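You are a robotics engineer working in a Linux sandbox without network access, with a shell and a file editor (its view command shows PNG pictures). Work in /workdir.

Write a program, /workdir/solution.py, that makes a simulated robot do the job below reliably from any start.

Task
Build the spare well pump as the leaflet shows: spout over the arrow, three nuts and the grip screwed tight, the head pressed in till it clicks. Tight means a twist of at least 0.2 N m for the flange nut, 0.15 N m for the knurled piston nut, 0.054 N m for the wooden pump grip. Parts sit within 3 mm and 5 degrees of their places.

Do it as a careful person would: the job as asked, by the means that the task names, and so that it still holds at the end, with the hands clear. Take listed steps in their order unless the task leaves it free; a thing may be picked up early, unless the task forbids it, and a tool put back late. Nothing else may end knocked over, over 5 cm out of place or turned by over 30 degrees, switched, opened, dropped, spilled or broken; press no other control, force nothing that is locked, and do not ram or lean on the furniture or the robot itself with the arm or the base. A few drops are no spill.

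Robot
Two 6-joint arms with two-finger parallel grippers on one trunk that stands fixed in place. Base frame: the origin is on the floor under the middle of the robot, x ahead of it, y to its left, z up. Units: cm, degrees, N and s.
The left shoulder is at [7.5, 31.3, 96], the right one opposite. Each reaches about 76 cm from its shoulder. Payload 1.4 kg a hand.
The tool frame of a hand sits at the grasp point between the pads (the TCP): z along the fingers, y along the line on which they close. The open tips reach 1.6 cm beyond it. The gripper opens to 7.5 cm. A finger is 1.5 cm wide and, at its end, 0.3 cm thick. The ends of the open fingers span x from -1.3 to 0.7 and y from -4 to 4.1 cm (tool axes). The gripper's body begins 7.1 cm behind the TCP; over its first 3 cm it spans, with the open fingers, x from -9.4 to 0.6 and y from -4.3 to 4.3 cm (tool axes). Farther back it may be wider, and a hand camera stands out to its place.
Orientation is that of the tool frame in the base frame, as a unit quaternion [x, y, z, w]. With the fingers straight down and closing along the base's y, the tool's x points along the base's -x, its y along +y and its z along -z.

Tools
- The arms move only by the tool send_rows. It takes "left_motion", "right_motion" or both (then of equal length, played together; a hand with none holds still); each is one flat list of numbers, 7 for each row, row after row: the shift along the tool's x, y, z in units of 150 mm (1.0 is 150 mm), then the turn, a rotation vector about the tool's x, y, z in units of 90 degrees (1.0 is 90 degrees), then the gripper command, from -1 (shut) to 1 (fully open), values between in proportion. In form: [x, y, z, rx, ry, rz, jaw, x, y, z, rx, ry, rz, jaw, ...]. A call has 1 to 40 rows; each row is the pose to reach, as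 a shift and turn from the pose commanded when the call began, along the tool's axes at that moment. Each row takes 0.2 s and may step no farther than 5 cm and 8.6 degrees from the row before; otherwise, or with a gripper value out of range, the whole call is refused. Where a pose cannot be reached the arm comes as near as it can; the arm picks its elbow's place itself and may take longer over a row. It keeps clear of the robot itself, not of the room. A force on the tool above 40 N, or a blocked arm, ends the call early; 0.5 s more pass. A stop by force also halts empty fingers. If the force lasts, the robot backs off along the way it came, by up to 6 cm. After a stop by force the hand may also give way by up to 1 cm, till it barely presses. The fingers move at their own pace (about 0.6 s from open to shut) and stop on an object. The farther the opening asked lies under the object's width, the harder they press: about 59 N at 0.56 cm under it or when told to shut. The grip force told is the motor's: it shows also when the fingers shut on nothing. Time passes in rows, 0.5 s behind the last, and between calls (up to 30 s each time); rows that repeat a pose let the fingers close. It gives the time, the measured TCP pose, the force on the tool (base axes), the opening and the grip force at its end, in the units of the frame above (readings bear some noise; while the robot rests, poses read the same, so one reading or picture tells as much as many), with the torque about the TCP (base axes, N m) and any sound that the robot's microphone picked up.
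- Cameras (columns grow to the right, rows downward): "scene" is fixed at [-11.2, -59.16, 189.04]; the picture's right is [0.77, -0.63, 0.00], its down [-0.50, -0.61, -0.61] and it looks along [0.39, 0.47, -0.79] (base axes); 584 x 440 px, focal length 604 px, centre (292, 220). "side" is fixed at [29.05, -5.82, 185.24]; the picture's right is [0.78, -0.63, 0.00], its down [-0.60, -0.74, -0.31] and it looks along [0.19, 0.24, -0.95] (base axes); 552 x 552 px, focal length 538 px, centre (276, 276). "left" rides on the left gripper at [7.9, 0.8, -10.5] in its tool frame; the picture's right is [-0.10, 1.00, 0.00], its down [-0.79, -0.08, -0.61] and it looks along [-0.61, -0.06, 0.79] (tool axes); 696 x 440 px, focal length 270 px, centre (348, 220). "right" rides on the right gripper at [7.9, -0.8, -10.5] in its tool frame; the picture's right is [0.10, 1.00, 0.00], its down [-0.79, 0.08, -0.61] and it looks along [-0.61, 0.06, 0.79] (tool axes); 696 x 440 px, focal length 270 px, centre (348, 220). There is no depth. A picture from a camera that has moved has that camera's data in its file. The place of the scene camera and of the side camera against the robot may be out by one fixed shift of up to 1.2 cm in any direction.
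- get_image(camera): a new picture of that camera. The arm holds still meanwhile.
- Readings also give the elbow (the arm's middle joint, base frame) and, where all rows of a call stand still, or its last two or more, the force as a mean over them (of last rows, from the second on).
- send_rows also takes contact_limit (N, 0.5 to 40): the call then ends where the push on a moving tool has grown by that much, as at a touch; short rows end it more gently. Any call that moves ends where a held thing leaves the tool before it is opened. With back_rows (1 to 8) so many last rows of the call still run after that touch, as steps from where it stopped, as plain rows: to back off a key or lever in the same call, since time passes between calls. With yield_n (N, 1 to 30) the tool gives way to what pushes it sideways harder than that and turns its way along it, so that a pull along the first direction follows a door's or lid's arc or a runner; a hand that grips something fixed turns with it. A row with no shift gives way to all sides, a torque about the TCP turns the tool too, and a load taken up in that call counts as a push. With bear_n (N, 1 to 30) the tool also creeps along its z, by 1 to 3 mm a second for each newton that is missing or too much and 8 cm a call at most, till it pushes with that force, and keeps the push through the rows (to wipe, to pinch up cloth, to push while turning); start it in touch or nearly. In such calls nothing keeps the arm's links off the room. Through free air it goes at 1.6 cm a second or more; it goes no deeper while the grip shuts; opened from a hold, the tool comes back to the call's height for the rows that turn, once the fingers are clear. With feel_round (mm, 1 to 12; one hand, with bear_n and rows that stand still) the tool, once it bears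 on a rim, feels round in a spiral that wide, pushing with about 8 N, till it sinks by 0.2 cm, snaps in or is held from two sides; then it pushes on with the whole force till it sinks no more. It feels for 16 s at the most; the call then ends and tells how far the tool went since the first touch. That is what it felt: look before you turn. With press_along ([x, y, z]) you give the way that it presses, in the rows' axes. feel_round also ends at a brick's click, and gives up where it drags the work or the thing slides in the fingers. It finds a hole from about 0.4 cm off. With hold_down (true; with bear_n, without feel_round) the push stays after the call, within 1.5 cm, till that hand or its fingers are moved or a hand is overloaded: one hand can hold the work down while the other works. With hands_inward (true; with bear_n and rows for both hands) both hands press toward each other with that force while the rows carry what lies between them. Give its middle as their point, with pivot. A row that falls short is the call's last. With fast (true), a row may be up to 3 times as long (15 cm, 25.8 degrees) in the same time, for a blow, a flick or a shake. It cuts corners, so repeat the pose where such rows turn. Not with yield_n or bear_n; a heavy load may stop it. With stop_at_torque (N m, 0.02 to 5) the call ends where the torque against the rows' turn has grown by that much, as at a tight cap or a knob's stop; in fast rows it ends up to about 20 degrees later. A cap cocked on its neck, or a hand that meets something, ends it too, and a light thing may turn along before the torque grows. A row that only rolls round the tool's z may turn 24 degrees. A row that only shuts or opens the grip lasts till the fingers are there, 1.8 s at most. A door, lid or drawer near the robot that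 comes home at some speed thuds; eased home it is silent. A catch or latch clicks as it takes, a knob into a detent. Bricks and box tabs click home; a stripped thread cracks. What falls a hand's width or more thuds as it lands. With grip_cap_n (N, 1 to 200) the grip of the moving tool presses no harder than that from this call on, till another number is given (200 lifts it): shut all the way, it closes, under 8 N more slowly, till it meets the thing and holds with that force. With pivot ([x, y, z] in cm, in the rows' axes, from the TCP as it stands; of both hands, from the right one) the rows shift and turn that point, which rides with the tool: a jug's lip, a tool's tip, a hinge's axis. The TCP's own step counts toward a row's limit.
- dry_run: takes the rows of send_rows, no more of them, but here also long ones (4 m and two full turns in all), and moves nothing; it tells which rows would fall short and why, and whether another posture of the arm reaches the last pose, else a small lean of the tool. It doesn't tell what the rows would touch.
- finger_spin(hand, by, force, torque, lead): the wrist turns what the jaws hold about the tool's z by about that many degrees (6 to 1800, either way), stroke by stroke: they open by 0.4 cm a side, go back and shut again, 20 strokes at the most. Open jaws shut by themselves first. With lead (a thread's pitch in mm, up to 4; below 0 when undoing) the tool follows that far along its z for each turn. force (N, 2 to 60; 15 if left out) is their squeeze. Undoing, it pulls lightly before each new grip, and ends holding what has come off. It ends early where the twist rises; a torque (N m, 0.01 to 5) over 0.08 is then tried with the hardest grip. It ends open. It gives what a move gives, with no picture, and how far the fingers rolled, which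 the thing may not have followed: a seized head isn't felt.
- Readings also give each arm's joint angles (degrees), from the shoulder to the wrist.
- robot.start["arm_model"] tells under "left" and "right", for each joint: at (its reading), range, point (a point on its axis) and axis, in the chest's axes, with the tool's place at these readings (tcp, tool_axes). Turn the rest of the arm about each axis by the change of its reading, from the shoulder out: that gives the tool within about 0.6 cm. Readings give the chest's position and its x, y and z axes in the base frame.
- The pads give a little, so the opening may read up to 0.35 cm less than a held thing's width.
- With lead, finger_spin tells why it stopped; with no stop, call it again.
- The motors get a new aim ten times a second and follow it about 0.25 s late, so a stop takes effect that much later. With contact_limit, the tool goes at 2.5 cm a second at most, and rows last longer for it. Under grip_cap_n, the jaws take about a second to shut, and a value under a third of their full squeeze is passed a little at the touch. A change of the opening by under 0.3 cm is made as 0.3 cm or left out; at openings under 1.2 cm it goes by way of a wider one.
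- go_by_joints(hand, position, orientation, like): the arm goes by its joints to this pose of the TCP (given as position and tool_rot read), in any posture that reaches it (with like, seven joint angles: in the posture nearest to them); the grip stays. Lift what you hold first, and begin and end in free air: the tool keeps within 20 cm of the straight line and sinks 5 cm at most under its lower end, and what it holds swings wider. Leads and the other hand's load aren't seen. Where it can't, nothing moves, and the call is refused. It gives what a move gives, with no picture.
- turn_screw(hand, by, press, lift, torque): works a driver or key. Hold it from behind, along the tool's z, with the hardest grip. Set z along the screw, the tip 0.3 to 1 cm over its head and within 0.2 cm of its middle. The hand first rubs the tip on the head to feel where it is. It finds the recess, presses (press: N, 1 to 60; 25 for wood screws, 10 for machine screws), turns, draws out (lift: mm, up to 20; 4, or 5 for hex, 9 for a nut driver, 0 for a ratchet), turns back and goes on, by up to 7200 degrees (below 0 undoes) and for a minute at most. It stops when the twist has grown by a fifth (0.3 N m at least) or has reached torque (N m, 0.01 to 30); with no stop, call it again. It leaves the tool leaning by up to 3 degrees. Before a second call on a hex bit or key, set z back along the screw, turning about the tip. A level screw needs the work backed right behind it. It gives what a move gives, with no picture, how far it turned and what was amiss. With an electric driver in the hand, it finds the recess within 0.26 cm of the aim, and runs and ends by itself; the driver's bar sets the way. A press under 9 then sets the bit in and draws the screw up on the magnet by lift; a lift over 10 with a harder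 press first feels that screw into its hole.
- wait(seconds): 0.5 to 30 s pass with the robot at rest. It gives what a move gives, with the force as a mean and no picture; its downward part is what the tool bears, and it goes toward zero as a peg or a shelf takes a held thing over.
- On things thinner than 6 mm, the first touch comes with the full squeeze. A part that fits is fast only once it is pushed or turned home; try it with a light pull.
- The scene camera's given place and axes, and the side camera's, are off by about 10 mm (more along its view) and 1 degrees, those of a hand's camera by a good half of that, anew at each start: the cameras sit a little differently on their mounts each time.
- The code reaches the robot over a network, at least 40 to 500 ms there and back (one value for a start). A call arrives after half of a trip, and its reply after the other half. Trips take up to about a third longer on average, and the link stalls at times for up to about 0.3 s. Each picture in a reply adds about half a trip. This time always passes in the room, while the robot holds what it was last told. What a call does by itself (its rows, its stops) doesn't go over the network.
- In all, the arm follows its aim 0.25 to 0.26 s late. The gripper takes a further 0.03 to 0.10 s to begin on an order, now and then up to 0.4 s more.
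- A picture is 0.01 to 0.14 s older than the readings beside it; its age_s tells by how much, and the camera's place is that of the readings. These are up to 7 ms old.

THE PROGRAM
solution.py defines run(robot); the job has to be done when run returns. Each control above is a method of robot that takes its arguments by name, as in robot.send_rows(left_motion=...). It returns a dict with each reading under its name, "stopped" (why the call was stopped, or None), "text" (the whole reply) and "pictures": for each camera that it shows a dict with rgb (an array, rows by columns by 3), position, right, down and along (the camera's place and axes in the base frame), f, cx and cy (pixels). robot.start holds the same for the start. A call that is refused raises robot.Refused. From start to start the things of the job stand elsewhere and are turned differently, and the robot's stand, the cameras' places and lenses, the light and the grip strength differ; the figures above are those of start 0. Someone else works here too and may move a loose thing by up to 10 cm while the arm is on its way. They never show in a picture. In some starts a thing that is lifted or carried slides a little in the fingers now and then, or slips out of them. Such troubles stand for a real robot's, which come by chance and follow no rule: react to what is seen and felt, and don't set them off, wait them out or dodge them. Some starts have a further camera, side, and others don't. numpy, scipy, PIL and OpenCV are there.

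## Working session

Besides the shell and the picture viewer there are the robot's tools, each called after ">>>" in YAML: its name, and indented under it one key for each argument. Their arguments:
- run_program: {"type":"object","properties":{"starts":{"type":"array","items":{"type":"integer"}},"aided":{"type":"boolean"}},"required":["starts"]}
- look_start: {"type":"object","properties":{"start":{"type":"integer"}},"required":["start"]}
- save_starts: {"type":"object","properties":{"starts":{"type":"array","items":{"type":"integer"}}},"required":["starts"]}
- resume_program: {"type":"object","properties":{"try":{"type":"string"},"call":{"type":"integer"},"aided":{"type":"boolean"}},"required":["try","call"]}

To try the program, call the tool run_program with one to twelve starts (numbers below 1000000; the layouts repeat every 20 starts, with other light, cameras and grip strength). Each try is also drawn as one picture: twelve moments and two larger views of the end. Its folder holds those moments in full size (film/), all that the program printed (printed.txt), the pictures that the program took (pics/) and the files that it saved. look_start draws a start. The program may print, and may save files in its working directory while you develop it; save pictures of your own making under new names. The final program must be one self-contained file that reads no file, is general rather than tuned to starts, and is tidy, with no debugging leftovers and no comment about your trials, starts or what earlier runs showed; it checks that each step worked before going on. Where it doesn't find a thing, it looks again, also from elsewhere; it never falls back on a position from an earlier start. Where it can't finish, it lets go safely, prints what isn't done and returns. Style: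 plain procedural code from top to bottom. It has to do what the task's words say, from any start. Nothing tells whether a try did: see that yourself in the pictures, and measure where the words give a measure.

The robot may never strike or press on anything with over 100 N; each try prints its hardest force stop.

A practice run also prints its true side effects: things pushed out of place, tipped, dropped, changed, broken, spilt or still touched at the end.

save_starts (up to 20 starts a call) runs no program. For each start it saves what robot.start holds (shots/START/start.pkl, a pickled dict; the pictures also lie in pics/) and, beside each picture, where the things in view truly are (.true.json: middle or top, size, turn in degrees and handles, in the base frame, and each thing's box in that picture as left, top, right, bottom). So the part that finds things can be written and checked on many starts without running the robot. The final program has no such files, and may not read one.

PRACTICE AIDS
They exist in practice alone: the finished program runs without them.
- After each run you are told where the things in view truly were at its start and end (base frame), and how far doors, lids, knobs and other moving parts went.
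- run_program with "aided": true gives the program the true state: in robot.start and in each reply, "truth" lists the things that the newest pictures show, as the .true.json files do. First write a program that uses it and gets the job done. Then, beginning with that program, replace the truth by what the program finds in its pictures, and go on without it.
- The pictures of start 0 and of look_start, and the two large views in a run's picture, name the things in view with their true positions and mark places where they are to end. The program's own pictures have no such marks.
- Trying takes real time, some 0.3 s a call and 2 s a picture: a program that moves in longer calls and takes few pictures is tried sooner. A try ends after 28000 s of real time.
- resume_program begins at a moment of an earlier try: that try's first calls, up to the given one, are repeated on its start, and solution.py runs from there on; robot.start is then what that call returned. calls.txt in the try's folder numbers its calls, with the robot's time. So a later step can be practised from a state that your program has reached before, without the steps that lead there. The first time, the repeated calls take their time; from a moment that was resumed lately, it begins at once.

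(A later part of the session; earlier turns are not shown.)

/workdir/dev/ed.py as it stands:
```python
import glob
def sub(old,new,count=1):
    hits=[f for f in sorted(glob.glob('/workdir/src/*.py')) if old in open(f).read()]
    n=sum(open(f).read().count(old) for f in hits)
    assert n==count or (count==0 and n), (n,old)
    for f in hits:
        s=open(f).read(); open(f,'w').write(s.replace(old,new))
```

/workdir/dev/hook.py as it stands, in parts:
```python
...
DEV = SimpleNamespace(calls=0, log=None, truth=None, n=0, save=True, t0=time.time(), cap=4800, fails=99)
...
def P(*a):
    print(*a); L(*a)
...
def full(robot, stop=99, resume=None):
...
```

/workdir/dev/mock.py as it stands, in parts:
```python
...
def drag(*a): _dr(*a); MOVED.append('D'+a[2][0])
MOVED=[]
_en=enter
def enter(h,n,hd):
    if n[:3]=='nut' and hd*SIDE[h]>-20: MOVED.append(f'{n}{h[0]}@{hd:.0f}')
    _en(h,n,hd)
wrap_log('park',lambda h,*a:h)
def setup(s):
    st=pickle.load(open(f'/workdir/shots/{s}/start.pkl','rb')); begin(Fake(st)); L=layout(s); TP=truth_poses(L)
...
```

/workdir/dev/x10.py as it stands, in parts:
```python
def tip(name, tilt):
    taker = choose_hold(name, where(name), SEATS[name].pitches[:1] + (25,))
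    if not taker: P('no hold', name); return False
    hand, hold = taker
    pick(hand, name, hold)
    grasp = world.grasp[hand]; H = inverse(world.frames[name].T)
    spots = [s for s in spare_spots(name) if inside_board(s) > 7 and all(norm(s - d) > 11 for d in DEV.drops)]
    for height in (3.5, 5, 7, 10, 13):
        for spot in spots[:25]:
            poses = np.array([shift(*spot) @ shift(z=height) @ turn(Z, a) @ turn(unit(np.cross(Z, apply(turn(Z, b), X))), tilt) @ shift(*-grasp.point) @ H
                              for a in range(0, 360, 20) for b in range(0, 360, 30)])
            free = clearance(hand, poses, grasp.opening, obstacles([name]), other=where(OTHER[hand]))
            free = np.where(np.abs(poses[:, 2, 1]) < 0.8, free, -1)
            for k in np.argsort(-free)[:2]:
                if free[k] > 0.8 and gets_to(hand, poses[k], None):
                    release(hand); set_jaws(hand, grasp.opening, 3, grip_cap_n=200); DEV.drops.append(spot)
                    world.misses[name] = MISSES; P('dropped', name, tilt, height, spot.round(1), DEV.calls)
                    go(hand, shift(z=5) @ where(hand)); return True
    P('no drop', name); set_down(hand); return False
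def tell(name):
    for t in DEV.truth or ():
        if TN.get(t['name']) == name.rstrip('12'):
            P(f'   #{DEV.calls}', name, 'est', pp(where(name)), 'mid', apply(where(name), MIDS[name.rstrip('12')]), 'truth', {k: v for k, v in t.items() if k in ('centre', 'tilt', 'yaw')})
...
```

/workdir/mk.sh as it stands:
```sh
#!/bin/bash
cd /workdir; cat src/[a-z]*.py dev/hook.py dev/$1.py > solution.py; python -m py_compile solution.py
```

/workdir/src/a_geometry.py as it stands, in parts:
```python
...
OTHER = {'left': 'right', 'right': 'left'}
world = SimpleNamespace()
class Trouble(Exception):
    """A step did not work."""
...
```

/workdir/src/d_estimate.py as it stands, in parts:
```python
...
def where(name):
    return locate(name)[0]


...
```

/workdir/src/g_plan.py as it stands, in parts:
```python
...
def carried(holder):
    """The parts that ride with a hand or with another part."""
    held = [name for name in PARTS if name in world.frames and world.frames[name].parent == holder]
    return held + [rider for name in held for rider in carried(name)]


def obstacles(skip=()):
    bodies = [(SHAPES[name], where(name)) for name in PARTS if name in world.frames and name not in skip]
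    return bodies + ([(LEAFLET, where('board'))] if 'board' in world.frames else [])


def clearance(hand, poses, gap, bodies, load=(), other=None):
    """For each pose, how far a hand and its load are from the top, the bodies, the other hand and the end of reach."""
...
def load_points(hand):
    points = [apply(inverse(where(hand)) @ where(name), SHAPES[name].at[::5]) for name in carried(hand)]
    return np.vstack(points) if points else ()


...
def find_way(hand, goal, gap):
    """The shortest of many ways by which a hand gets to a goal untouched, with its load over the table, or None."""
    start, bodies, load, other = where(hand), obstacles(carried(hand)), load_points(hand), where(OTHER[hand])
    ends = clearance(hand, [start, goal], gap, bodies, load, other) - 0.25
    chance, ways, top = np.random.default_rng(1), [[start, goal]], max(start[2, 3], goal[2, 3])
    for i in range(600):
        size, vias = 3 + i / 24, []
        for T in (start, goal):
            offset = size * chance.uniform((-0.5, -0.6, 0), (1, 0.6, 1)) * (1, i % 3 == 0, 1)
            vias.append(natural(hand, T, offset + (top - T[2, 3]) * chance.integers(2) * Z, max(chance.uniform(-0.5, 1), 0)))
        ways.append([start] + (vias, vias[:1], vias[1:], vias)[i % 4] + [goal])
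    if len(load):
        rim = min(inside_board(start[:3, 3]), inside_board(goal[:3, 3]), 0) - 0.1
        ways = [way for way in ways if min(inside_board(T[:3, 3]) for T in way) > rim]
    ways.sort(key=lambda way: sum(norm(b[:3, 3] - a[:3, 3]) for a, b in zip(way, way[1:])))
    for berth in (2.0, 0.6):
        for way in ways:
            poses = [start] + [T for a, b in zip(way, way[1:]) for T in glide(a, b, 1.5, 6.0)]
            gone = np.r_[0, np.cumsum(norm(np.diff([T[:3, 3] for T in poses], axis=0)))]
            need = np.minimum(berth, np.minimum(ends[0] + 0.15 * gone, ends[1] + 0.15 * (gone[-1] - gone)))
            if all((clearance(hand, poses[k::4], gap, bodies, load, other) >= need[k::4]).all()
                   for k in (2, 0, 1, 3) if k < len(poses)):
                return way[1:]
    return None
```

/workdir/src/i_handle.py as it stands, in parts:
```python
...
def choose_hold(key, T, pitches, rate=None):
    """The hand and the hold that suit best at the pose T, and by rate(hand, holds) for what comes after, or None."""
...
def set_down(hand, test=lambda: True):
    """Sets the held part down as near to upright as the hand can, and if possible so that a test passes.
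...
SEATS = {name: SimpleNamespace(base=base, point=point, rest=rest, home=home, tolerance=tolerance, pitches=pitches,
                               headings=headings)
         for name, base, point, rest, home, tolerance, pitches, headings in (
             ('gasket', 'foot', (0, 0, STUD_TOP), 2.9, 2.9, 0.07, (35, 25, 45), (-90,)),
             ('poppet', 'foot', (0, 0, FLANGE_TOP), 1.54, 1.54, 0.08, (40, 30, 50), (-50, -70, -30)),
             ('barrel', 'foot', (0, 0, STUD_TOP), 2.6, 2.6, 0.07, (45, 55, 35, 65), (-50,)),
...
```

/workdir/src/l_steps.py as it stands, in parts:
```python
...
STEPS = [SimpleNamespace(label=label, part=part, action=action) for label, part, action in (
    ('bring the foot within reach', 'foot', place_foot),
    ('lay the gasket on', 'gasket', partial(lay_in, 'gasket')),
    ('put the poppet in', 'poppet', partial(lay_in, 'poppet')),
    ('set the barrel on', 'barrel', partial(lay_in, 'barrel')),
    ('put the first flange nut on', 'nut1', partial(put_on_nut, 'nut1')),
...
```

```bash
cd /workdir; grep -n "seal" runs/061_start12/log.txt | sed 's/  */ /g' | sed -E 's/(look .).*( seal:[^ ]*).*/\1\2/' | cut -c1-150 | head -70; awk '/recover grip 114/,/trouble grip/' runs/061_start12/log.txt | sed 's/  */ /g' | sed 's/boar:.*|//' | cut -c1-400 | tail -7
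```

```text
25:>> search ['piston', 'poppet', 'knurl', 'seal', 'nut1', 'nut2']
31:>> lay seal (30.50 -13.50 72.98 tilt28.0@180 yaw179.9)
40: seal (30.73 -13.39 73.18 tilt39.6@-171 yaw177.9) None 
45:k (('grip', 70), ('knurl', 130), ('seal', 130), ('head', 110))
57:#29 look r seal:80/55
68:#35 look r seal:138/60
71:#37 look r seal:139/60
75:#41 look r seal:157/59
81:>> reach left seal (29.90 -13.52 75.38 h-170.1 p5.8 r2.5)
87:#49 look l seal:243/82
88:>> expect seal 243/0.82/0.86
90:#51 look l seal:277/77
95:#56 look l seal:274/94
96:>> expect seal 274/0.94/0.81
97:no drop seal
98:>> set_down left seal
103:#60 look l seal:277/92
108:>> lay seal (34.32 -1.21 73.21 tilt0.0@0 yaw-70.9)
109:#65 look l seal:262/92
110:>> expect seal 262/0.92/0.68
162: seal (34.21 -1.28 73.26 tilt0.1@-102 yaw-68.0) None 
193:#106 look l seal:304/73
218:#112 look r seal:458/73
221:#114 look r seal:167/86
235:#116 look r seal:262/76
238:#118 look r seal:263/91
242:#122 look r seal:261/72
305: seal (34.12 -1.37 73.26 tilt0.1@21 yaw-66.6) None 
389: seal (34.02 -1.40 73.26 tilt0.1@20 yaw-66.2) None 
398:>> nudged ['seal']
399:#203 look r seal:117/100
402:#205 look r seal:130/100
422:#219 look r seal:530/0/t0!
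429:#225 look r seal:241/0/t0!
450:>> search ['seal']
451:>> search ['seal']
459: seal (34.09 -1.41 73.45 tilt0.2@5 yaw-65.9) None 3
468:#248 look l seal:124/7/t0!
477:#256 look l seal:147/2/t0!
512:#276 look l seal:312/0/t0!
515:#278 look l seal:238/0/t0!
522:#285 look l seal:270/0/t0!
533:#292 look l seal:106/2/t0!
556:>> search ['seal']
557:>> lay seal (26.73 -57.03 74.10 tilt90.0@-48 yaw-48.0)
566: seal (26.67 -57.00 74.08 tilt89.9@-49 yaw-112.1) None 
591:>> examine seal
604:>> lay seal (26.75 -56.90 74.09 tilt90.4@-47 yaw143.1)
605:>> expect seal 293/0.36/0.13 267/0.10/0.45
606:trouble head the seal is not where it should be 325 ['run', 'resurvey', 'examine', 'expect']
#122 look r dT[ 0.08 0.03 0.06 -0.07 0.11 0.06]  grip d[-0.02 0.07 -0.17] off[ -4.43 16.43 -12.4 ] tilt86.8
>> expect grip 576/0.97/0.73
#123 t209 r n12 (52.88 -16.26 80.59 h69.4 p7.9 r-5.0) lag[ -0.05 -15.1 -14.92] [ 62.2 -44.6 23.4] F[1.4, 1.6, -1.5] T[0.0, 0.04, -0.04] g1.65/51.0 ["right hand out of reach, approached as far as the arm can: row 2 (row 2: the arm can't take that pose from this posture; short by 0.6 cm and 2.0 degrees)"]
>> park left
#124 t210 r n10 (53.09 -16.14 80.75 h69.4 p7.9 r-5.4) lag[ 0.17 -15. -14.76] [ 62.4 -45.2 23.6] F[2.2, 1.7, -2.8] T[0.01, 0.03, 0.04] g1.65/51.1 ["right hand out of reach, approached as far as the arm can: row 1 (row 1: the arm can't take that pose from this posture; short by 2.1 cm and 8.0 degrees)"]
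#125 t211 r n10 (53.18 -16.00 81.06 h69.0 p8.1 r-6.0) lag[ 0.27 -14.86 -14.45] [ 62.1 -45.9 23.7] F[0.6, -0.3, 0.2] T[0.02, -0.01, 0.02] g1.65/50.9 ["right hand out of reach, approached as far as the arm can: row 1 (row 1: the arm can't take that pose from this posture; short by 2.0 cm and 8.0 degrees)"]
trouble grip the right hand finds no free way 125 ['run', 'recover', 'travel']
```

```bash
cd /workdir/dev; PYTHONPATH=.:$PYTHONPATH python - <<'E'
from ed import sub
sub("""    ends = clearance(hand, [start, goal], gap, bodies, load, other) - 0.25
""","""    ends = clearance(hand, [start, goal], gap, bodies, load, other) - 0.25
    if ends[1] < -1.25:
        return None
""",1)
s=open('mock.py').read()
if 'LOW' not in s:
    s=s.replace("MOVED=[]\n","""MOVED=[]
_fw=find_way
def find_way(hand,goal,gap):
    e=clearance(hand,[where(hand),goal],gap,obstacles(carried(hand)),load_points(hand),where(OTHER[hand]))
    if e.min()<-0.5: MOVED.append(f'LOW{e.round(1)}'+traceback.extract_stack()[-4].name+'/'+traceback.extract_stack()[-3].name)
    return _fw(hand,goal,gap)
""")
    open('mock.py','w').write(s)
E
export OMP_NUM_THREADS=1; (timeout 570 python mock.py 2 9 16 19 13 > /tmp/m0.txt 2>&1 & timeout 570 python mock.py 15 8 4 6 3 > /tmp/m1.txt 2>&1; wait); cat /tmp/m0.txt /tmp/m1.txt; grep -n "travel(\|gets_to(\|find_way(" ../src/*.py | cut -c1-170
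```

```text
2 ok pist(54,-16) knur(44,-11)L90 popp(47,26) seal(54,36) nut2(44,22) nut1(64,-8) Dl Dl sq-0 foot [52.28  4.04] 170 t1031 calls 416 looks 236 cpu 35
9 ok knur(33,-0) pist(48,-21) LOW[-0.6  2.9]reach/travel sq-0 foot [51.42  2.29] 179 t897 calls 349 looks 204 cpu 27
16 ok pist(64,-18) popp(47,29) seal(40,24) nut2(44,-11) nut1(50,36) Dl Dl Dl Dl Dl Dl sq-0 foot [50.42  3.97] -175 t1093 calls 440 looks 243 cpu 31
19 ok popp(38,3) nut2(41,25) nut1(38,18) seal(51,-12) Dl seal(38,-7) Dl pist(63,-25) sq1 foot [50.22  3.95] -174 t1056 calls 428 looks 238 cpu 35
13 ok popp(46,-17) nut1(39,-12) nut2(54,-15) Dl Dl Dl sq-0 foot [50.44  4.  ] 176 t959 calls 388 looks 219 cpu 30
15 ok knur(50,32)L90 nut1(50,22) nut2(60,34) Dl Dl Dl sq-0 foot [53.77  5.05] -172 t1019 calls 396 looks 227 cpu 31
8 ok pist(68,-10) seal(43,26) popp(53,-10) nut2(48,33) nut1(53,43) Dl Dl nut2l@25 LOW[-1.2  2.9]reach/travel sq-0 foot [49.87  5.52] 175 t1001 calls 405 looks 229 cpu 32
4 ok pist(57,-21) popp(47,-18) seal(54,16) nut1(44,16) nut2(52,-16) Dr pist(64,-21) Dl LOW[-0.8  3.2]watch/<genexpr> sq-0 foot [51.38 -1.  ] 176 t1006 calls 411 looks 232 cpu 31
6 ok pist(58,-15) nut1(46,-13) nut2(38,-5) Dl Dl Dl Dl Dl Dl sq-0 foot [51.44  3.95] 176 t1027 calls 418 looks 230 cpu 31
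3 ok popp(52,19) nut1(57,-18) nut2(44,-14) Dl nut2(52,-16) Dr LOW[-1.3  2.9]reach/travel sq-0 foot [49.77  0.78] -177 t981 calls 393 looks 222 cpu 32
../src/g_plan.py:84:def find_way(hand, goal, gap):
../src/h_move.py:90:def gets_to(hand, goal, gap):
../src/h_move.py:92:    way = find_way(hand, goal, world.gap[hand] if gap is None else max(gap, world.gap[hand]))
../src/h_move.py:104:def travel(hand, goal, gap=None, first=True):
../src/h_move.py:107:        if gets_to(hand, goal, gap):
../src/h_move.py:117:        travel(hand, T, None, first)
../src/h_move.py:173:    if not any(miss(hand, T) < 2 or gets_to(hand, T, OPEN) for _, T in choices[:30:6]):
../src/i_handle.py:123:    travel(hand, where(grasp.part) @ hold @ shift(z=-4), grasp.opening)
../src/i_handle.py:274:    travel(hand, shift(z=2) @ T @ hold())
../src/i_handle.py:504:    travel(hand, held_at(name, heading, 2))
../src/j_screw.py:57:    travel(hand, stroke_pose(job, middle) @ shift(z=-3), job.gap)
../src/m_run.py:98:            if find_way(hand, T, OPEN):
../src/m_run.py:99:                travel(hand, T, gap)
```

```bash
cd /workdir; cp -r src v/src_old_11; python - <<'E'
s=open('dev/x10.py').read()
t=s[:s.index('def tell')].replace("""    taker = choose_hold(name, where(name), SEATS[name].pitches[:1] + (25,))
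    if not taker: P('no hold', name); return False
    hand, hold = taker
    pick(hand, name, hold)
""","""    hand = world.frames[name].parent
""").replace("P('no drop', name); set_down(hand); return False","P('no drop', name); return False")
t+='''_pick = pick
def pick(hand, key, hold):
    _pick(hand, key, hold)
    if key == 'grip' and not DEV.drops and len(world.done) == len(STEPS) - 1 and not world.failures['screw the grip on']:
        if tip('grip', 60): raise Trouble('dev: dropped the grip')
def run(robot):
    DEV.fails=5; DEV.drops=[]; DEV.cap=5100; full(robot)
'''
open('dev/x11.py','w').write(t)
E
./mk.sh x11
```

```text
(no output)
```

>>> run_program:
  starts: [122,135,136,133]

```text
start 122: the program ran to its end; ended at 1472 s after 1000 calls; force stops 0; side effects: none; picture: runs/062_start122/film.png
truly, at the start (base frame, cm): pump foot middle [63.6, 19.2, 76.4], turned -94.0 degrees; rubber gasket middle [47.0, 41.0, 74.1], turned -90.0 degrees; brass poppet middle [44.0, 10.6, 74.8], turned 42.0 degrees; pump barrel middle [60.4, 41.0, 79.4], turned -90.0 degrees; pump piston middle [66.1, -3.5, 81.4], turned 167.0 degrees; leather seal middle [45.9, 1.8, 73.9], turned -79.0 degrees; flange nut middle [53.0, 3.6, 74.0], turned 124.0 degrees; flange nut middle [51.8, 20.9, 74.0], turned -34.0 degrees; knurled piston nut middle [38.2, -14.3, 73.2], turned -84.0 degrees; pump head middle [61.0, -22.0, 74.6], turned -90.0 degrees; wooden pump grip middle [48.0, -20.0, 75.1], turned -90.0 degrees; pump board middle [57.0, 12.0, 73.2], turned -90.0 degrees
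truly, at the end (base frame, cm): pump foot middle [52.2, 5.5, 76.4], turned -89.0 degrees; rubber gasket middle [51.5, 5.4, 76.9], turned 91.0 degrees; brass poppet middle [51.6, 5.4, 76.8], turned -3.0 degrees; pump barrel middle [49.0, 5.5, 83.3], turned -89.0 degrees; pump piston middle [51.6, 5.6, 87.6], turned -66.0 degrees; leather seal middle [51.6, 5.7, 81.4], turned -61.0 degrees; flange nut middle [51.8, -1.1, 78.7], turned 101.0 degrees; flange nut middle [51.5, 12.1, 78.7], turned -140.0 degrees; knurled piston nut middle [51.6, 5.7, 82.3], turned 30.0 degrees; pump head middle [51.6, 5.6, 90.2], turned -101.0 degrees; wooden pump grip middle [51.7, 5.5, 96.3], turned 89.0 degrees
dropped grip 60 3.5 [ 57.1 -21.5  73.1] 805
While trying to screw the grip on: dev: dropped the grip.
While trying to screw the grip on: the grip is not in line with the studs.
While trying to screw the grip on: the grip is out of reach.
While trying to screw the grip on: the grip is out of reach.
dev: stop after Trouble('the grip is out of reach')
t 1472 calls 1000 real 3240

start 135: the program ran to its end; ended at 2443 s after 1376 calls; force stops 0; side effects: spare pump grip is still touched; picture: runs/062_start135/film.png
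truly, at the start (base frame, cm): pump foot middle [68.6, 17.0, 76.4], turned -90.0 degrees; rubber gasket middle [52.0, 46.0, 74.1], turned -90.0 degrees; brass poppet middle [54.6, 27.5, 74.8], turned 8.0 degrees; pump barrel middle [65.4, 46.0, 79.4], turned -90.0 degrees; pump piston middle [47.8, -21.9, 81.4], turned -37.0 degrees; leather seal middle [68.5, -25.8, 73.6], turned -172.0 degrees; flange nut middle [52.7, 14.7, 74.0], turned 115.0 degrees; flange nut middle [56.5, 9.6, 74.0], turned -150.0 degrees; knurled piston nut middle [43.0, 31.0, 73.2], turned 93.0 degrees; pump head middle [66.0, -17.0, 74.6], turned -90.0 degrees; wooden pump grip middle [53.0, -15.0, 75.1], turned -90.0 degrees
truly, at the end (base frame, cm): pump foot middle [53.2, 5.7, 76.4], turned -91.0 degrees; rubber gasket middle [52.5, 5.6, 76.9], turned 89.0 degrees; brass poppet middle [52.5, 5.7, 76.8], turned -38.0 degrees; pump barrel middle [49.9, 5.9, 83.3], turned -91.0 degrees; pump piston middle [52.5, 5.8, 87.5], turned 90.0 degrees; leather seal middle [52.5, 5.8, 81.4], turned 44.0 degrees; flange nut middle [52.5, -0.8, 78.7], turned 31.0 degrees; flange nut middle [52.6, 12.4, 78.7], turned 99.0 degrees; knurled piston nut middle [52.5, 5.8, 82.3], turned -165.0 degrees; pump head middle [52.5, 5.8, 90.2], turned -80.0 degrees; wooden pump grip middle [59.8, -17.2, 77.5], turned -136.0 degrees; pump board middle [61.9, 16.9, 73.2], turned -90.0 degrees
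While trying to put the knurled nut on: the knurl has slipped out of the left hand.
While trying to put the knurled nut on: the knurl has slipped out of the left hand.
dropped grip 60 3.5 [ 61.8 -16.1  73.1] 903
While trying to screw the grip on: dev: dropped the grip.
While trying to screw the grip on: the grip has slipped out of the right hand.
While trying to screw the grip on: no hand can bring the grip to its place.
While trying to screw the grip on: no hand can bring the grip to its place.
dev: stop after Trouble('the grip has swung too far in the fingers')
t 2442 calls 1376 real 4426

start 136: the program ran to its end; ended at 1713 s after 984 calls; force stops 0; side effects: none; picture: runs/062_start136/film.png
truly, at the start (base frame, cm): pump foot middle [59.2, 14.6, 76.4], turned 91.0 degrees; rubber gasket middle [42.0, 41.0, 74.1], turned -90.0 degrees; brass poppet middle [35.0, 41.2, 73.6], turned -80.0 degrees; pump barrel middle [55.4, 41.0, 79.4], turned -90.0 degrees; pump piston middle [63.2, -8.2, 81.4], turned 44.0 degrees; leather seal middle [40.0, -5.0, 73.9], turned 29.0 degrees; flange nut middle [46.7, 17.8, 74.0], turned 7.0 degrees; flange nut middle [41.8, 15.3, 74.0], turned -180.0 degrees; knurled piston nut middle [52.0, -15.2, 74.5], turned -22.0 degrees; pump head middle [56.0, -22.0, 74.6], turned -90.0 degrees; wooden pump grip middle [43.0, -20.0, 75.1], turned -90.0 degrees; pump board middle [52.0, 12.0, 73.2], turned -90.0 degrees
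truly, at the end (base frame, cm): pump foot middle [52.4, 4.4, 76.4], turned -88.0 degrees; rubber gasket middle [51.7, 4.3, 76.9], turned 92.0 degrees; brass poppet middle [51.7, 4.4, 76.8], turned -142.0 degrees; pump barrel middle [49.1, 4.2, 83.3], turned -88.0 degrees; pump piston middle [51.7, 4.3, 87.5], turned -138.0 degrees; leather seal middle [51.7, 4.3, 81.4], turned 128.0 degrees; flange nut middle [51.5, 11.0, 78.7], turned -99.0 degrees; flange nut middle [52.0, -2.2, 78.7], turned -176.0 degrees; knurled piston nut middle [51.7, 4.4, 82.3], turned 43.0 degrees; pump head middle [51.8, 4.3, 90.3], turned -77.0 degrees; wooden pump grip middle [51.7, 4.3, 96.3], turned 101.0 degrees
dropped grip 60 3.5 [ 50.6 -21.2  73.2] 842
While trying to screw the grip on: dev: dropped the grip.
The pump is built.
t 1713 calls 984 real 3730

start 133: the program ran to its end; ended at 1442 s after 867 calls; force stops 19, the hardest at 55 N; side effects: spare pump grip is still touched; picture: runs/062_start133/film.png
truly, at the start (base frame, cm): pump foot middle [56.7, 13.8, 76.4], turned -5.0 degrees; rubber gasket middle [41.8, 32.5, 74.1], turned -91.0 degrees; brass poppet middle [33.3, 7.0, 73.6], turned 146.0 degrees; pump barrel middle [55.1, 32.4, 79.4], turned -91.0 degrees; pump piston middle [62.7, -20.1, 81.4], turned -2.0 degrees; leather seal middle [35.7, -29.6, 73.9], turned 178.0 degrees; flange nut middle [42.9, -5.4, 74.0], turned 159.0 degrees; flange nut middle [52.7, -4.3, 74.0], turned -22.0 degrees; knurled piston nut middle [64.2, -31.1, 74.5], turned -77.0 degrees; pump head middle [55.2, -30.6, 74.6], turned -91.0 degrees; wooden pump grip middle [42.2, -28.5, 75.1], turned -91.0 degrees; pump board middle [51.5, 3.4,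 73.2], turned -91.0 degrees
truly, at the end (base frame, cm): pump foot middle [25.4, 39.4, 75.1], turned 142.0 degrees; rubber gasket middle [25.7, 39.9, 75.7], turned -38.0 degrees; brass poppet middle [25.7, 39.9, 75.6], turned 77.0 degrees; pump barrel middle [26.8, 41.9, 82.3], turned 143.0 degrees; pump piston middle [25.7, 39.4, 90.2], turned -16.0 degrees; leather seal middle [25.0, 39.8, 84.1], turned 79.0 degrees; flange nut middle [30.7, 35.9, 77.9], turned -73.0 degrees; flange nut middle [20.3, 43.9, 77.0], turned -142.0 degrees; knurled piston nut middle [25.2, 39.7, 85.0], turned 138.0 degrees; pump head middle [25.7, 39.4, 90.1], turned 101.0 degrees; wooden pump grip middle [26.6, 39.0, 99.0], turned -16.0 degrees
While trying to bring the foot within reach: the poppet is not between the fingers.
dropped grip 60 3.5 [ 50.6 -29.8  73.2] 725
While trying to screw the grip on: dev: dropped the grip.
While trying to screw the grip on: the piston is not between the fingers.
While trying to screw the grip on: the left hand finds no free way.
While trying to screw the grip on: the left hand finds no free way.
While trying to screw the grip on: the left hand finds no free way.
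While trying to screw the grip on: the left hand finds no free way.
While trying to screw the grip on: the left hand finds no free way.
While trying to screw the grip on: the left hand finds no free way.
While clearing the hands: the left hand finds no free way.
Not done: screw the grip on.
t 1442 calls 867 real 3151
```

```bash
cd /workdir; cat > lg2.sh <<'E'
#!/bin/bash
# lg2.sh run from to
awk -v a=$2 -v b=$3 '/^#/{n=substr($1,2)+0} n>=a&&n<=b' runs/$1/log.txt | grep -v "^    [a-z]* (\|^>> watch\|^>> park" | sed 's/  */ /g' | sed -E 's/ lag\[[^]]*\] \[[^]]*\]//; s/ dT\[[^]]*\]//; s/ (boar|gask|nut1|nut2|popp|foot|barr|seal|knur):[^ ]*//g; s/\{.grip_cap_n.: 200\}//' | cut -c1-${W:-170}
E
chmod +x lg2.sh; ./lg2.sh 062_start133 746 812
```

```text
#747 t1186 r n7 (26.99 -38.02 100.87 h10.3 p20.2 r-0.1) F[0.7, -0.8, 2.0] T[-0.06, 0.03, 0.02] g7.5/0.1 
>> search ['grip']
>> lay grip (55.07 -22.86 74.11 tilt86.0@29 yaw28.5)
>> search []
>> search []
>> search []
 nut1 (51.06 9.88 77.83 tilt0.4@26 yaw-53.8) foot 
 nut2 (51.09 -3.33 77.87 tilt0.9@44 yaw55.3) foot 
== survey3 call 747 t 1186 real 2401
>> examine grip
#748 t1193 r n10 (55.19 -23.09 80.75 h29.8 p34.9 r-0.2) F[-3.6, -0.6, 0.9] T[-0.01, 0.04, -0.04] g7.5/0.1 
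#749 look r head:227/94 righ:246/91 |
#750 t1197 r n12 (54.97 -17.22 83.98 h-59.8 p34.9 r-0.4) F[-3.5, -2.2, -0.1] T[-0.04, 0.03, 0.01] g7.5/0.0 
#751 look r righ:246/85 |
>> lay grip (60.08 -20.16 74.11 tilt86.0@-152 yaw-151.5)
>> lay grip (55.22 -22.80 74.11 tilt86.0@29 yaw28.5)
>> lay grip (55.00 -22.44 74.11 tilt86.0@29 yaw28.5)
>> lay grip (59.86 -19.80 74.11 tilt86.0@-152 yaw-151.5)
>> lay grip (55.37 -23.16 74.11 tilt86.0@34 yaw34.5)
>> lay grip (55.20 -25.83 73.75 tilt28.0@18 yaw108.0)
>> lay grip (54.94 -25.73 73.75 tilt28.0@14 yaw103.5)
>> lay grip (54.91 -25.45 73.75 tilt28.0@6 yaw96.0)
>> lay grip (59.89 -20.09 74.03 tilt85.7@-150 yaw-161.1)
>> expect grip 373/0.96/0.50 293/0.95/0.68
>>>> screw the grip on
>> reach right socket (59.37 -20.57 75.27 h29.2 p24.9 r0.5)
#752 t1202 r n11 (58.04 -21.38 79.02 h29.2 p25.0 r0.4) F[-5.5, -0.3, 1.0] T[0.02, -0.03, 0.02] g3.5/0.0 
#753 look r grip:460/94 righ:189/88 |
>> expect grip 460/0.94/0.69
#754 t1204 r n2 (58.81 -21.02 76.69 h29.3 p25.0 r0.4) F[-5.7, -1.0, 0.1] T[0.01, 0.0, 0.03] g3.5/0.1 
#755 look r grip:512/95 righ:189/89 |
#756 t1206 r n1 (59.42 -20.65 75.26 h29.4 p25.1 r0.4) F[-5.6, -0.7, 0.9] T[0.0, -0.03, -0.04] g3.5/0.0 
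#757 t1207 r n3 (59.38 -20.68 75.13 h29.4 p25.2 r0.3) F[2.8, -0.5, -0.7] T[0.01, 0.0, -0.02] g1.68/53.8  
#758 t1208 r n2 (59.42 -20.75 78.41 h29.3 p25.0 r0.4) F[5.2, 1.7, -1.9] T[-0.03, 0.02, -0.02] g1.68/53.9 
#759 look r grip:544/97 righ:87/89 | grip d[ 0. 0.06 -0.03] off[ 9.05 -23.68 -18.47] tilt85.6
>> expect grip 544/0.97/0.66
>> set_down right grip
#760 t1216 r n10 (42.59 -16.56 76.98 h-44.5 p24.8 r-0.1) F[3.6, 1.7, -1.7] T[0.03, -0.01, 0.04] g1.68/53.7 
#761 look r grip:546/97 righ:87/100 | grip d[-0.03 -0.06 -0.06] off[ -7.87 -20.69 -19.88] tilt85.4
#762 t1217 r n1 (42.57 -16.54 75.62 h-44.8 p25.4 r-0.1) F[-0.6, -0.1, 1.1] T[0.01, 0.04, 0.06] g1.68/53.7 
#763 t1218 r n3 (42.55 -16.56 75.08 h-44.8 p25.2 r-0.0) F[-3.2, -1.5, 6.2] T[0.04, 0.08, -0.02] g1.68/53.9 
#764 t1221 r n2 (42.57 -16.57 75.13 h-44.8 p25.4 r-0.1) F[-0.2, -0.2, 0.9] T[0.01, -0.01, 0.03] g3.47/0.1  
#765 t1222 r n3 (41.38 -15.45 78.65 h-44.7 p25.3 r-0.1) F[0.9, 0.5, -1.1] T[0.02, 0.02, 0.03] g3.47/0.0 
>> lay grip (43.15 -17.14 74.15 tilt86.0@135 yaw140.5)
>> examine grip
#766 t1225 r n10 (36.91 -17.78 84.18 h30.0 p35.0 r0.2) F[0.2, 0.3, 1.3] T[-0.02, 0.02, -0.1] g7.47/0.1 
#767 look r righ:246/96 |
#768 t1229 r n12 (39.81 -12.96 80.91 h-59.9 p35.2 r-0.0) F[-1.0, -0.8, -0.2] T[-0.01, 0.02, 0.02] g7.47/0.0 
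#769 look r righ:246/89 |
>> lay grip (39.42 -13.35 74.11 tilt86.0@-45 yaw-45.0)
>> lay grip (43.15 -17.14 74.15 tilt86.0@135 yaw140.5)
>> lay grip (39.84 -15.57 73.75 tilt28.0@34 yaw124.5)
>> lay grip (40.43 -12.25 74.11 tilt86.0@-44 yaw-43.5)
>> lay grip (44.44 -16.06 74.11 tilt86.0@136 yaw136.5)
>> lay grip (39.94 -15.31 73.75 tilt28.0@33 yaw123.0)
>> lay grip (39.52 -13.04 74.11 tilt86.0@-51 yaw-51.0)
>> lay grip (43.26 -17.05 74.12 tilt85.1@136 yaw140.2)
>> expect grip 270/0.98/0.76 379/0.96/0.41
>> reach right socket (42.92 -16.85 75.34 h134.7 p5.8 r1.5)
#770 t1237 r n22 (43.45 -17.04 80.09 h118.5 p10.8 r-4.4) F[0.5, 0.5, 0.7] T[-0.02, 0.0, -0.07] g3.47/0.0 
#771 t1238 r n3 (43.36 -17.15 79.31 h134.5 p5.7 r1.1) F[-1.3, -0.5, 0.0] T[0.02, 0.04, -0.02] g3.47/0.0 
#772 look r grip:362/82 righ:175/100 |
>> expect grip 362/0.82/0.69
#773 t1240 r n2 (43.13 -17.03 76.88 h135.5 p5.7 r1.4) F[-2.7, -1.2, 1.6] T[-0.02, -0.02, 0.01] g3.47/0.0 
#774 look r grip:342/76 righ:175/86 |
#775 t1242 r n1 (43.02 -16.90 75.41 h135.7 p5.6 r1.3) F[0.6, -0.3, 2.5] T[0.07, 0.05, -0.01] g3.47/0.0 
#776 t1242 r n1 (43.01 -16.88 75.41 h135.7 p5.6 r1.3) F[0.8, -0.6, 3.7] T[0.04, 0.03, 0.02] g3.47/0.1 
#777 t1244 r n1 (43.00 -16.86 75.40 h135.7 p5.6 r1.3) F[0.2, -0.9, 3.8] T[0.09, 0.0, 0.04] g3.47/0.1 
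#778 t1244 r n1 (42.98 -16.82 75.42 h135.7 p5.5 r1.8) F[-1.2, -1.1, 2.5] T[0.07, -0.04, 0.0] g3.47/0.1 
#779 t1246 r n3 (43.03 -16.75 75.38 h135.9 p5.4 r1.3) F[0.6, -0.4, 2.4] T[0.01, 0.02, 0.01] g1.68/54.1  
#780 t1247 r n2 (42.98 -16.72 78.63 h136.1 p5.6 r1.7) F[0.9, -0.5, -1.8] T[0.01, -0.02, -0.01] g1.68/53.6 
#781 look r grip:291/83 righ:110/37/t95! | grip d[-0.06 0.04 0.19] off[ -7.9 -20.4 -18.25] tilt87.0
>> expect grip 291/0.83/0.56
#782 t1252 r n16 (48.09 1.02 97.97 h38.5 p91.6 r-0.2) F[0.2, 0.2, -0.3] T[-0.03, 0.09, -0.01] g1.68/54.1 
#783 t1253 r n1 (50.32 2.63 97.90 h45.0 p92.0 r0.9) F[-3.5, -1.1, 1.0] T[-0.02, 0.08, -0.02] g1.68/54.0 
#784 t1256 l n9 (42.84 10.12 106.56 h-40.1 p49.8 r-0.0) F[-1.8, 0.6, -0.9] T[0.01, 0.06, -0.03] g7.5/0.0 
#785 look l head:342/97 grip:119/96 pist:104/99 left:182/100 | grip d[-0.01 0.01 -0.03] off[ 0.01 -0.11 1.76] tilt0.4
#786 look r head:409/91 grip:290/91 pist:141/91 righ:110/24/t99! | grip d[-0.04 0.05 0.03] off[-0.11 0. 1.79] tilt0.5
>> expect grip 119/0.96/0.61 290/0.91/0.26
>> enter right grip
#787 t1258 r n1 (50.41 2.58 96.20 h45.1 p91.7 r1.1) F[-0.3, -0.3, 0.4] T[-0.05, 0.04, -0.02] g1.68/54.1 
#788 t1259 r n1 (50.34 2.66 96.19 h45.3 p91.9 r0.9) F[1.3, -0.3, 0.1] T[-0.02, 0.0, 0.04] g1.68/53.7 
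#789 t1260 r n1 (50.30 2.67 96.19 h44.8 p92.0 r0.8) F[0.6, -0.5, -0.8] T[-0.02, 0.04, 0.01] g1.68/54.1 
#790 t1261 r n1 (50.32 2.70 96.32 h44.9 p92.1 r0.6) F[-1.8, -0.9, -0.1] T[-0.01, 0.02, -0.01] g1.68/54.0 
#791 t1262 r n1 (50.34 2.69 96.48 h45.0 p92.7 r0.6) F[-0.8, -0.3, 0.0] T[-0.01, 0.03, 0.02] g1.68/53.8 
#792 look l head:346/97 grip:116/99 pist:78/99 left:222/100 | grip d[-0.02 -0.02 -0. ] off[-0.01 -0.03 0.39] tilt0.4
#793 look r head:454/87 grip:269/88 pist:157/99 righ:110/37/t99! | grip d[ 0.04 -0.05 -0.02] off[-0.02 -0.04 0.37] tilt0.2
>> sinks right grip 0.7
#794 t1265 r n7 (50.37 2.65 95.37 h44.7 p92.5 r0.6) F[-1.1, -0.9, 1.0] T[0.0, 0.01, -0.01] g1.68/53.8 
#795 look l head:346/97 grip:120/99 left:242/98 | grip d[-0.03 -0.02 -0.01] off[-0. -0.02 -0.73] tilt1.3
#796 look r head:433/95 grip:276/87 pist:105/98 righ:110/32/t99! | grip d[-0.01 -0.03 -0. ] off[-0.04 -0.01 -0.74] tilt0.5
#797 t1268 r n3 (50.39 2.60 95.20 h45.0 p92.4 r-0.0) F[0.6, 0.3, -0.1] T[0.04, 0.01, -0.01] g1.68/54.7 
#798 t1269 r n2 (50.40 2.64 95.15 h44.8 p92.1 r0.0) F[0.5, 0.6, -2.4] T[0.01, 0.01, 0.01] g3.5/0.1  
#799 t1271 r n3 (47.57 -0.18 94.87 h44.8 p92.1 r0.0) F[1.9, 1.3, -2.7] T[0.03, -0.01, -0.02] g3.5/0.1 
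#800 look l head:343/96 grip:120/99 left:281/96 |
#801 look r head:333/79 grip:350/93 pist:60/91 righ:184/91 |
>> expect grip 120/0.99/0.59 350/0.93/0.20
>> reach left grip (51.20 3.33 97.72 h-45.4 p44.3 r-0.6)
#802 t1275 r n11 (27.17 -38.03 100.95 h10.0 p20.2 r-0.1) F[-2.5, 0.5, -1.8] T[0.02, -0.01, -0.04] g3.5/0.1 
#803 t1277 l n3 (49.19 5.39 100.61 h-45.0 p44.4 r-0.7) F[-3.2, 0.8, -1.8] T[0.0, 0.01, 0.02] g4.0/0.0 
#804 look l head:497/97 grip:217/96 pist:81/99 left:270/93 |
>> expect grip 217/0.96/0.47
#805 t1278 l n2 (50.32 4.13 98.80 h-45.3 p44.1 r-0.7) F[-2.3, 1.0, -1.7] T[-0.01, 0.04, -0.07] g4.0/0.0 
#806 look l head:558/96 grip:246/89 pist:102/100 left:270/96 |
#807 t1280 l n1 (51.07 3.45 97.72 h-45.3 p44.4 r-0.8) F[-2.4, 1.7, -0.6] T[0.03, -0.01, 0.01] g4.0/0.1 
#808 t1281 l n1 (51.23 3.35 97.76 h-45.4 p44.5 r-0.7) F[-1.2, 0.9, -1.1] T[-0.01, -0.02, 0.0] g4.0/0.0 
#809 t1282 l n3 (51.23 3.31 97.81 h-45.5 p44.6 r-0.8) F[-0.6, 0.9, 0.0] T[0.05, 0.0, -0.04] g2.07/54.2  
#810 t1285 r n10 (44.00 -2.68 101.68 h40.0 p64.8 r0.1) F[-1.2, -2.4, -1.5] T[-0.04, 0.02, 0.03] g7.5/0.1 
#811 t1286 l n2 (51.17 3.29 97.77 h-45.4 p45.4 r-0.3) F[2.0, 0.4, 5.2] T[0.03, 0.33, 0.0] g2.07/53.8 
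#812 look r head:362/95 grip:274/81 pist:80/99 righ:246/96 | grip d[-0.02 -0. 0.09] off[-0.08 0.05 -1.04] tilt0.5
```

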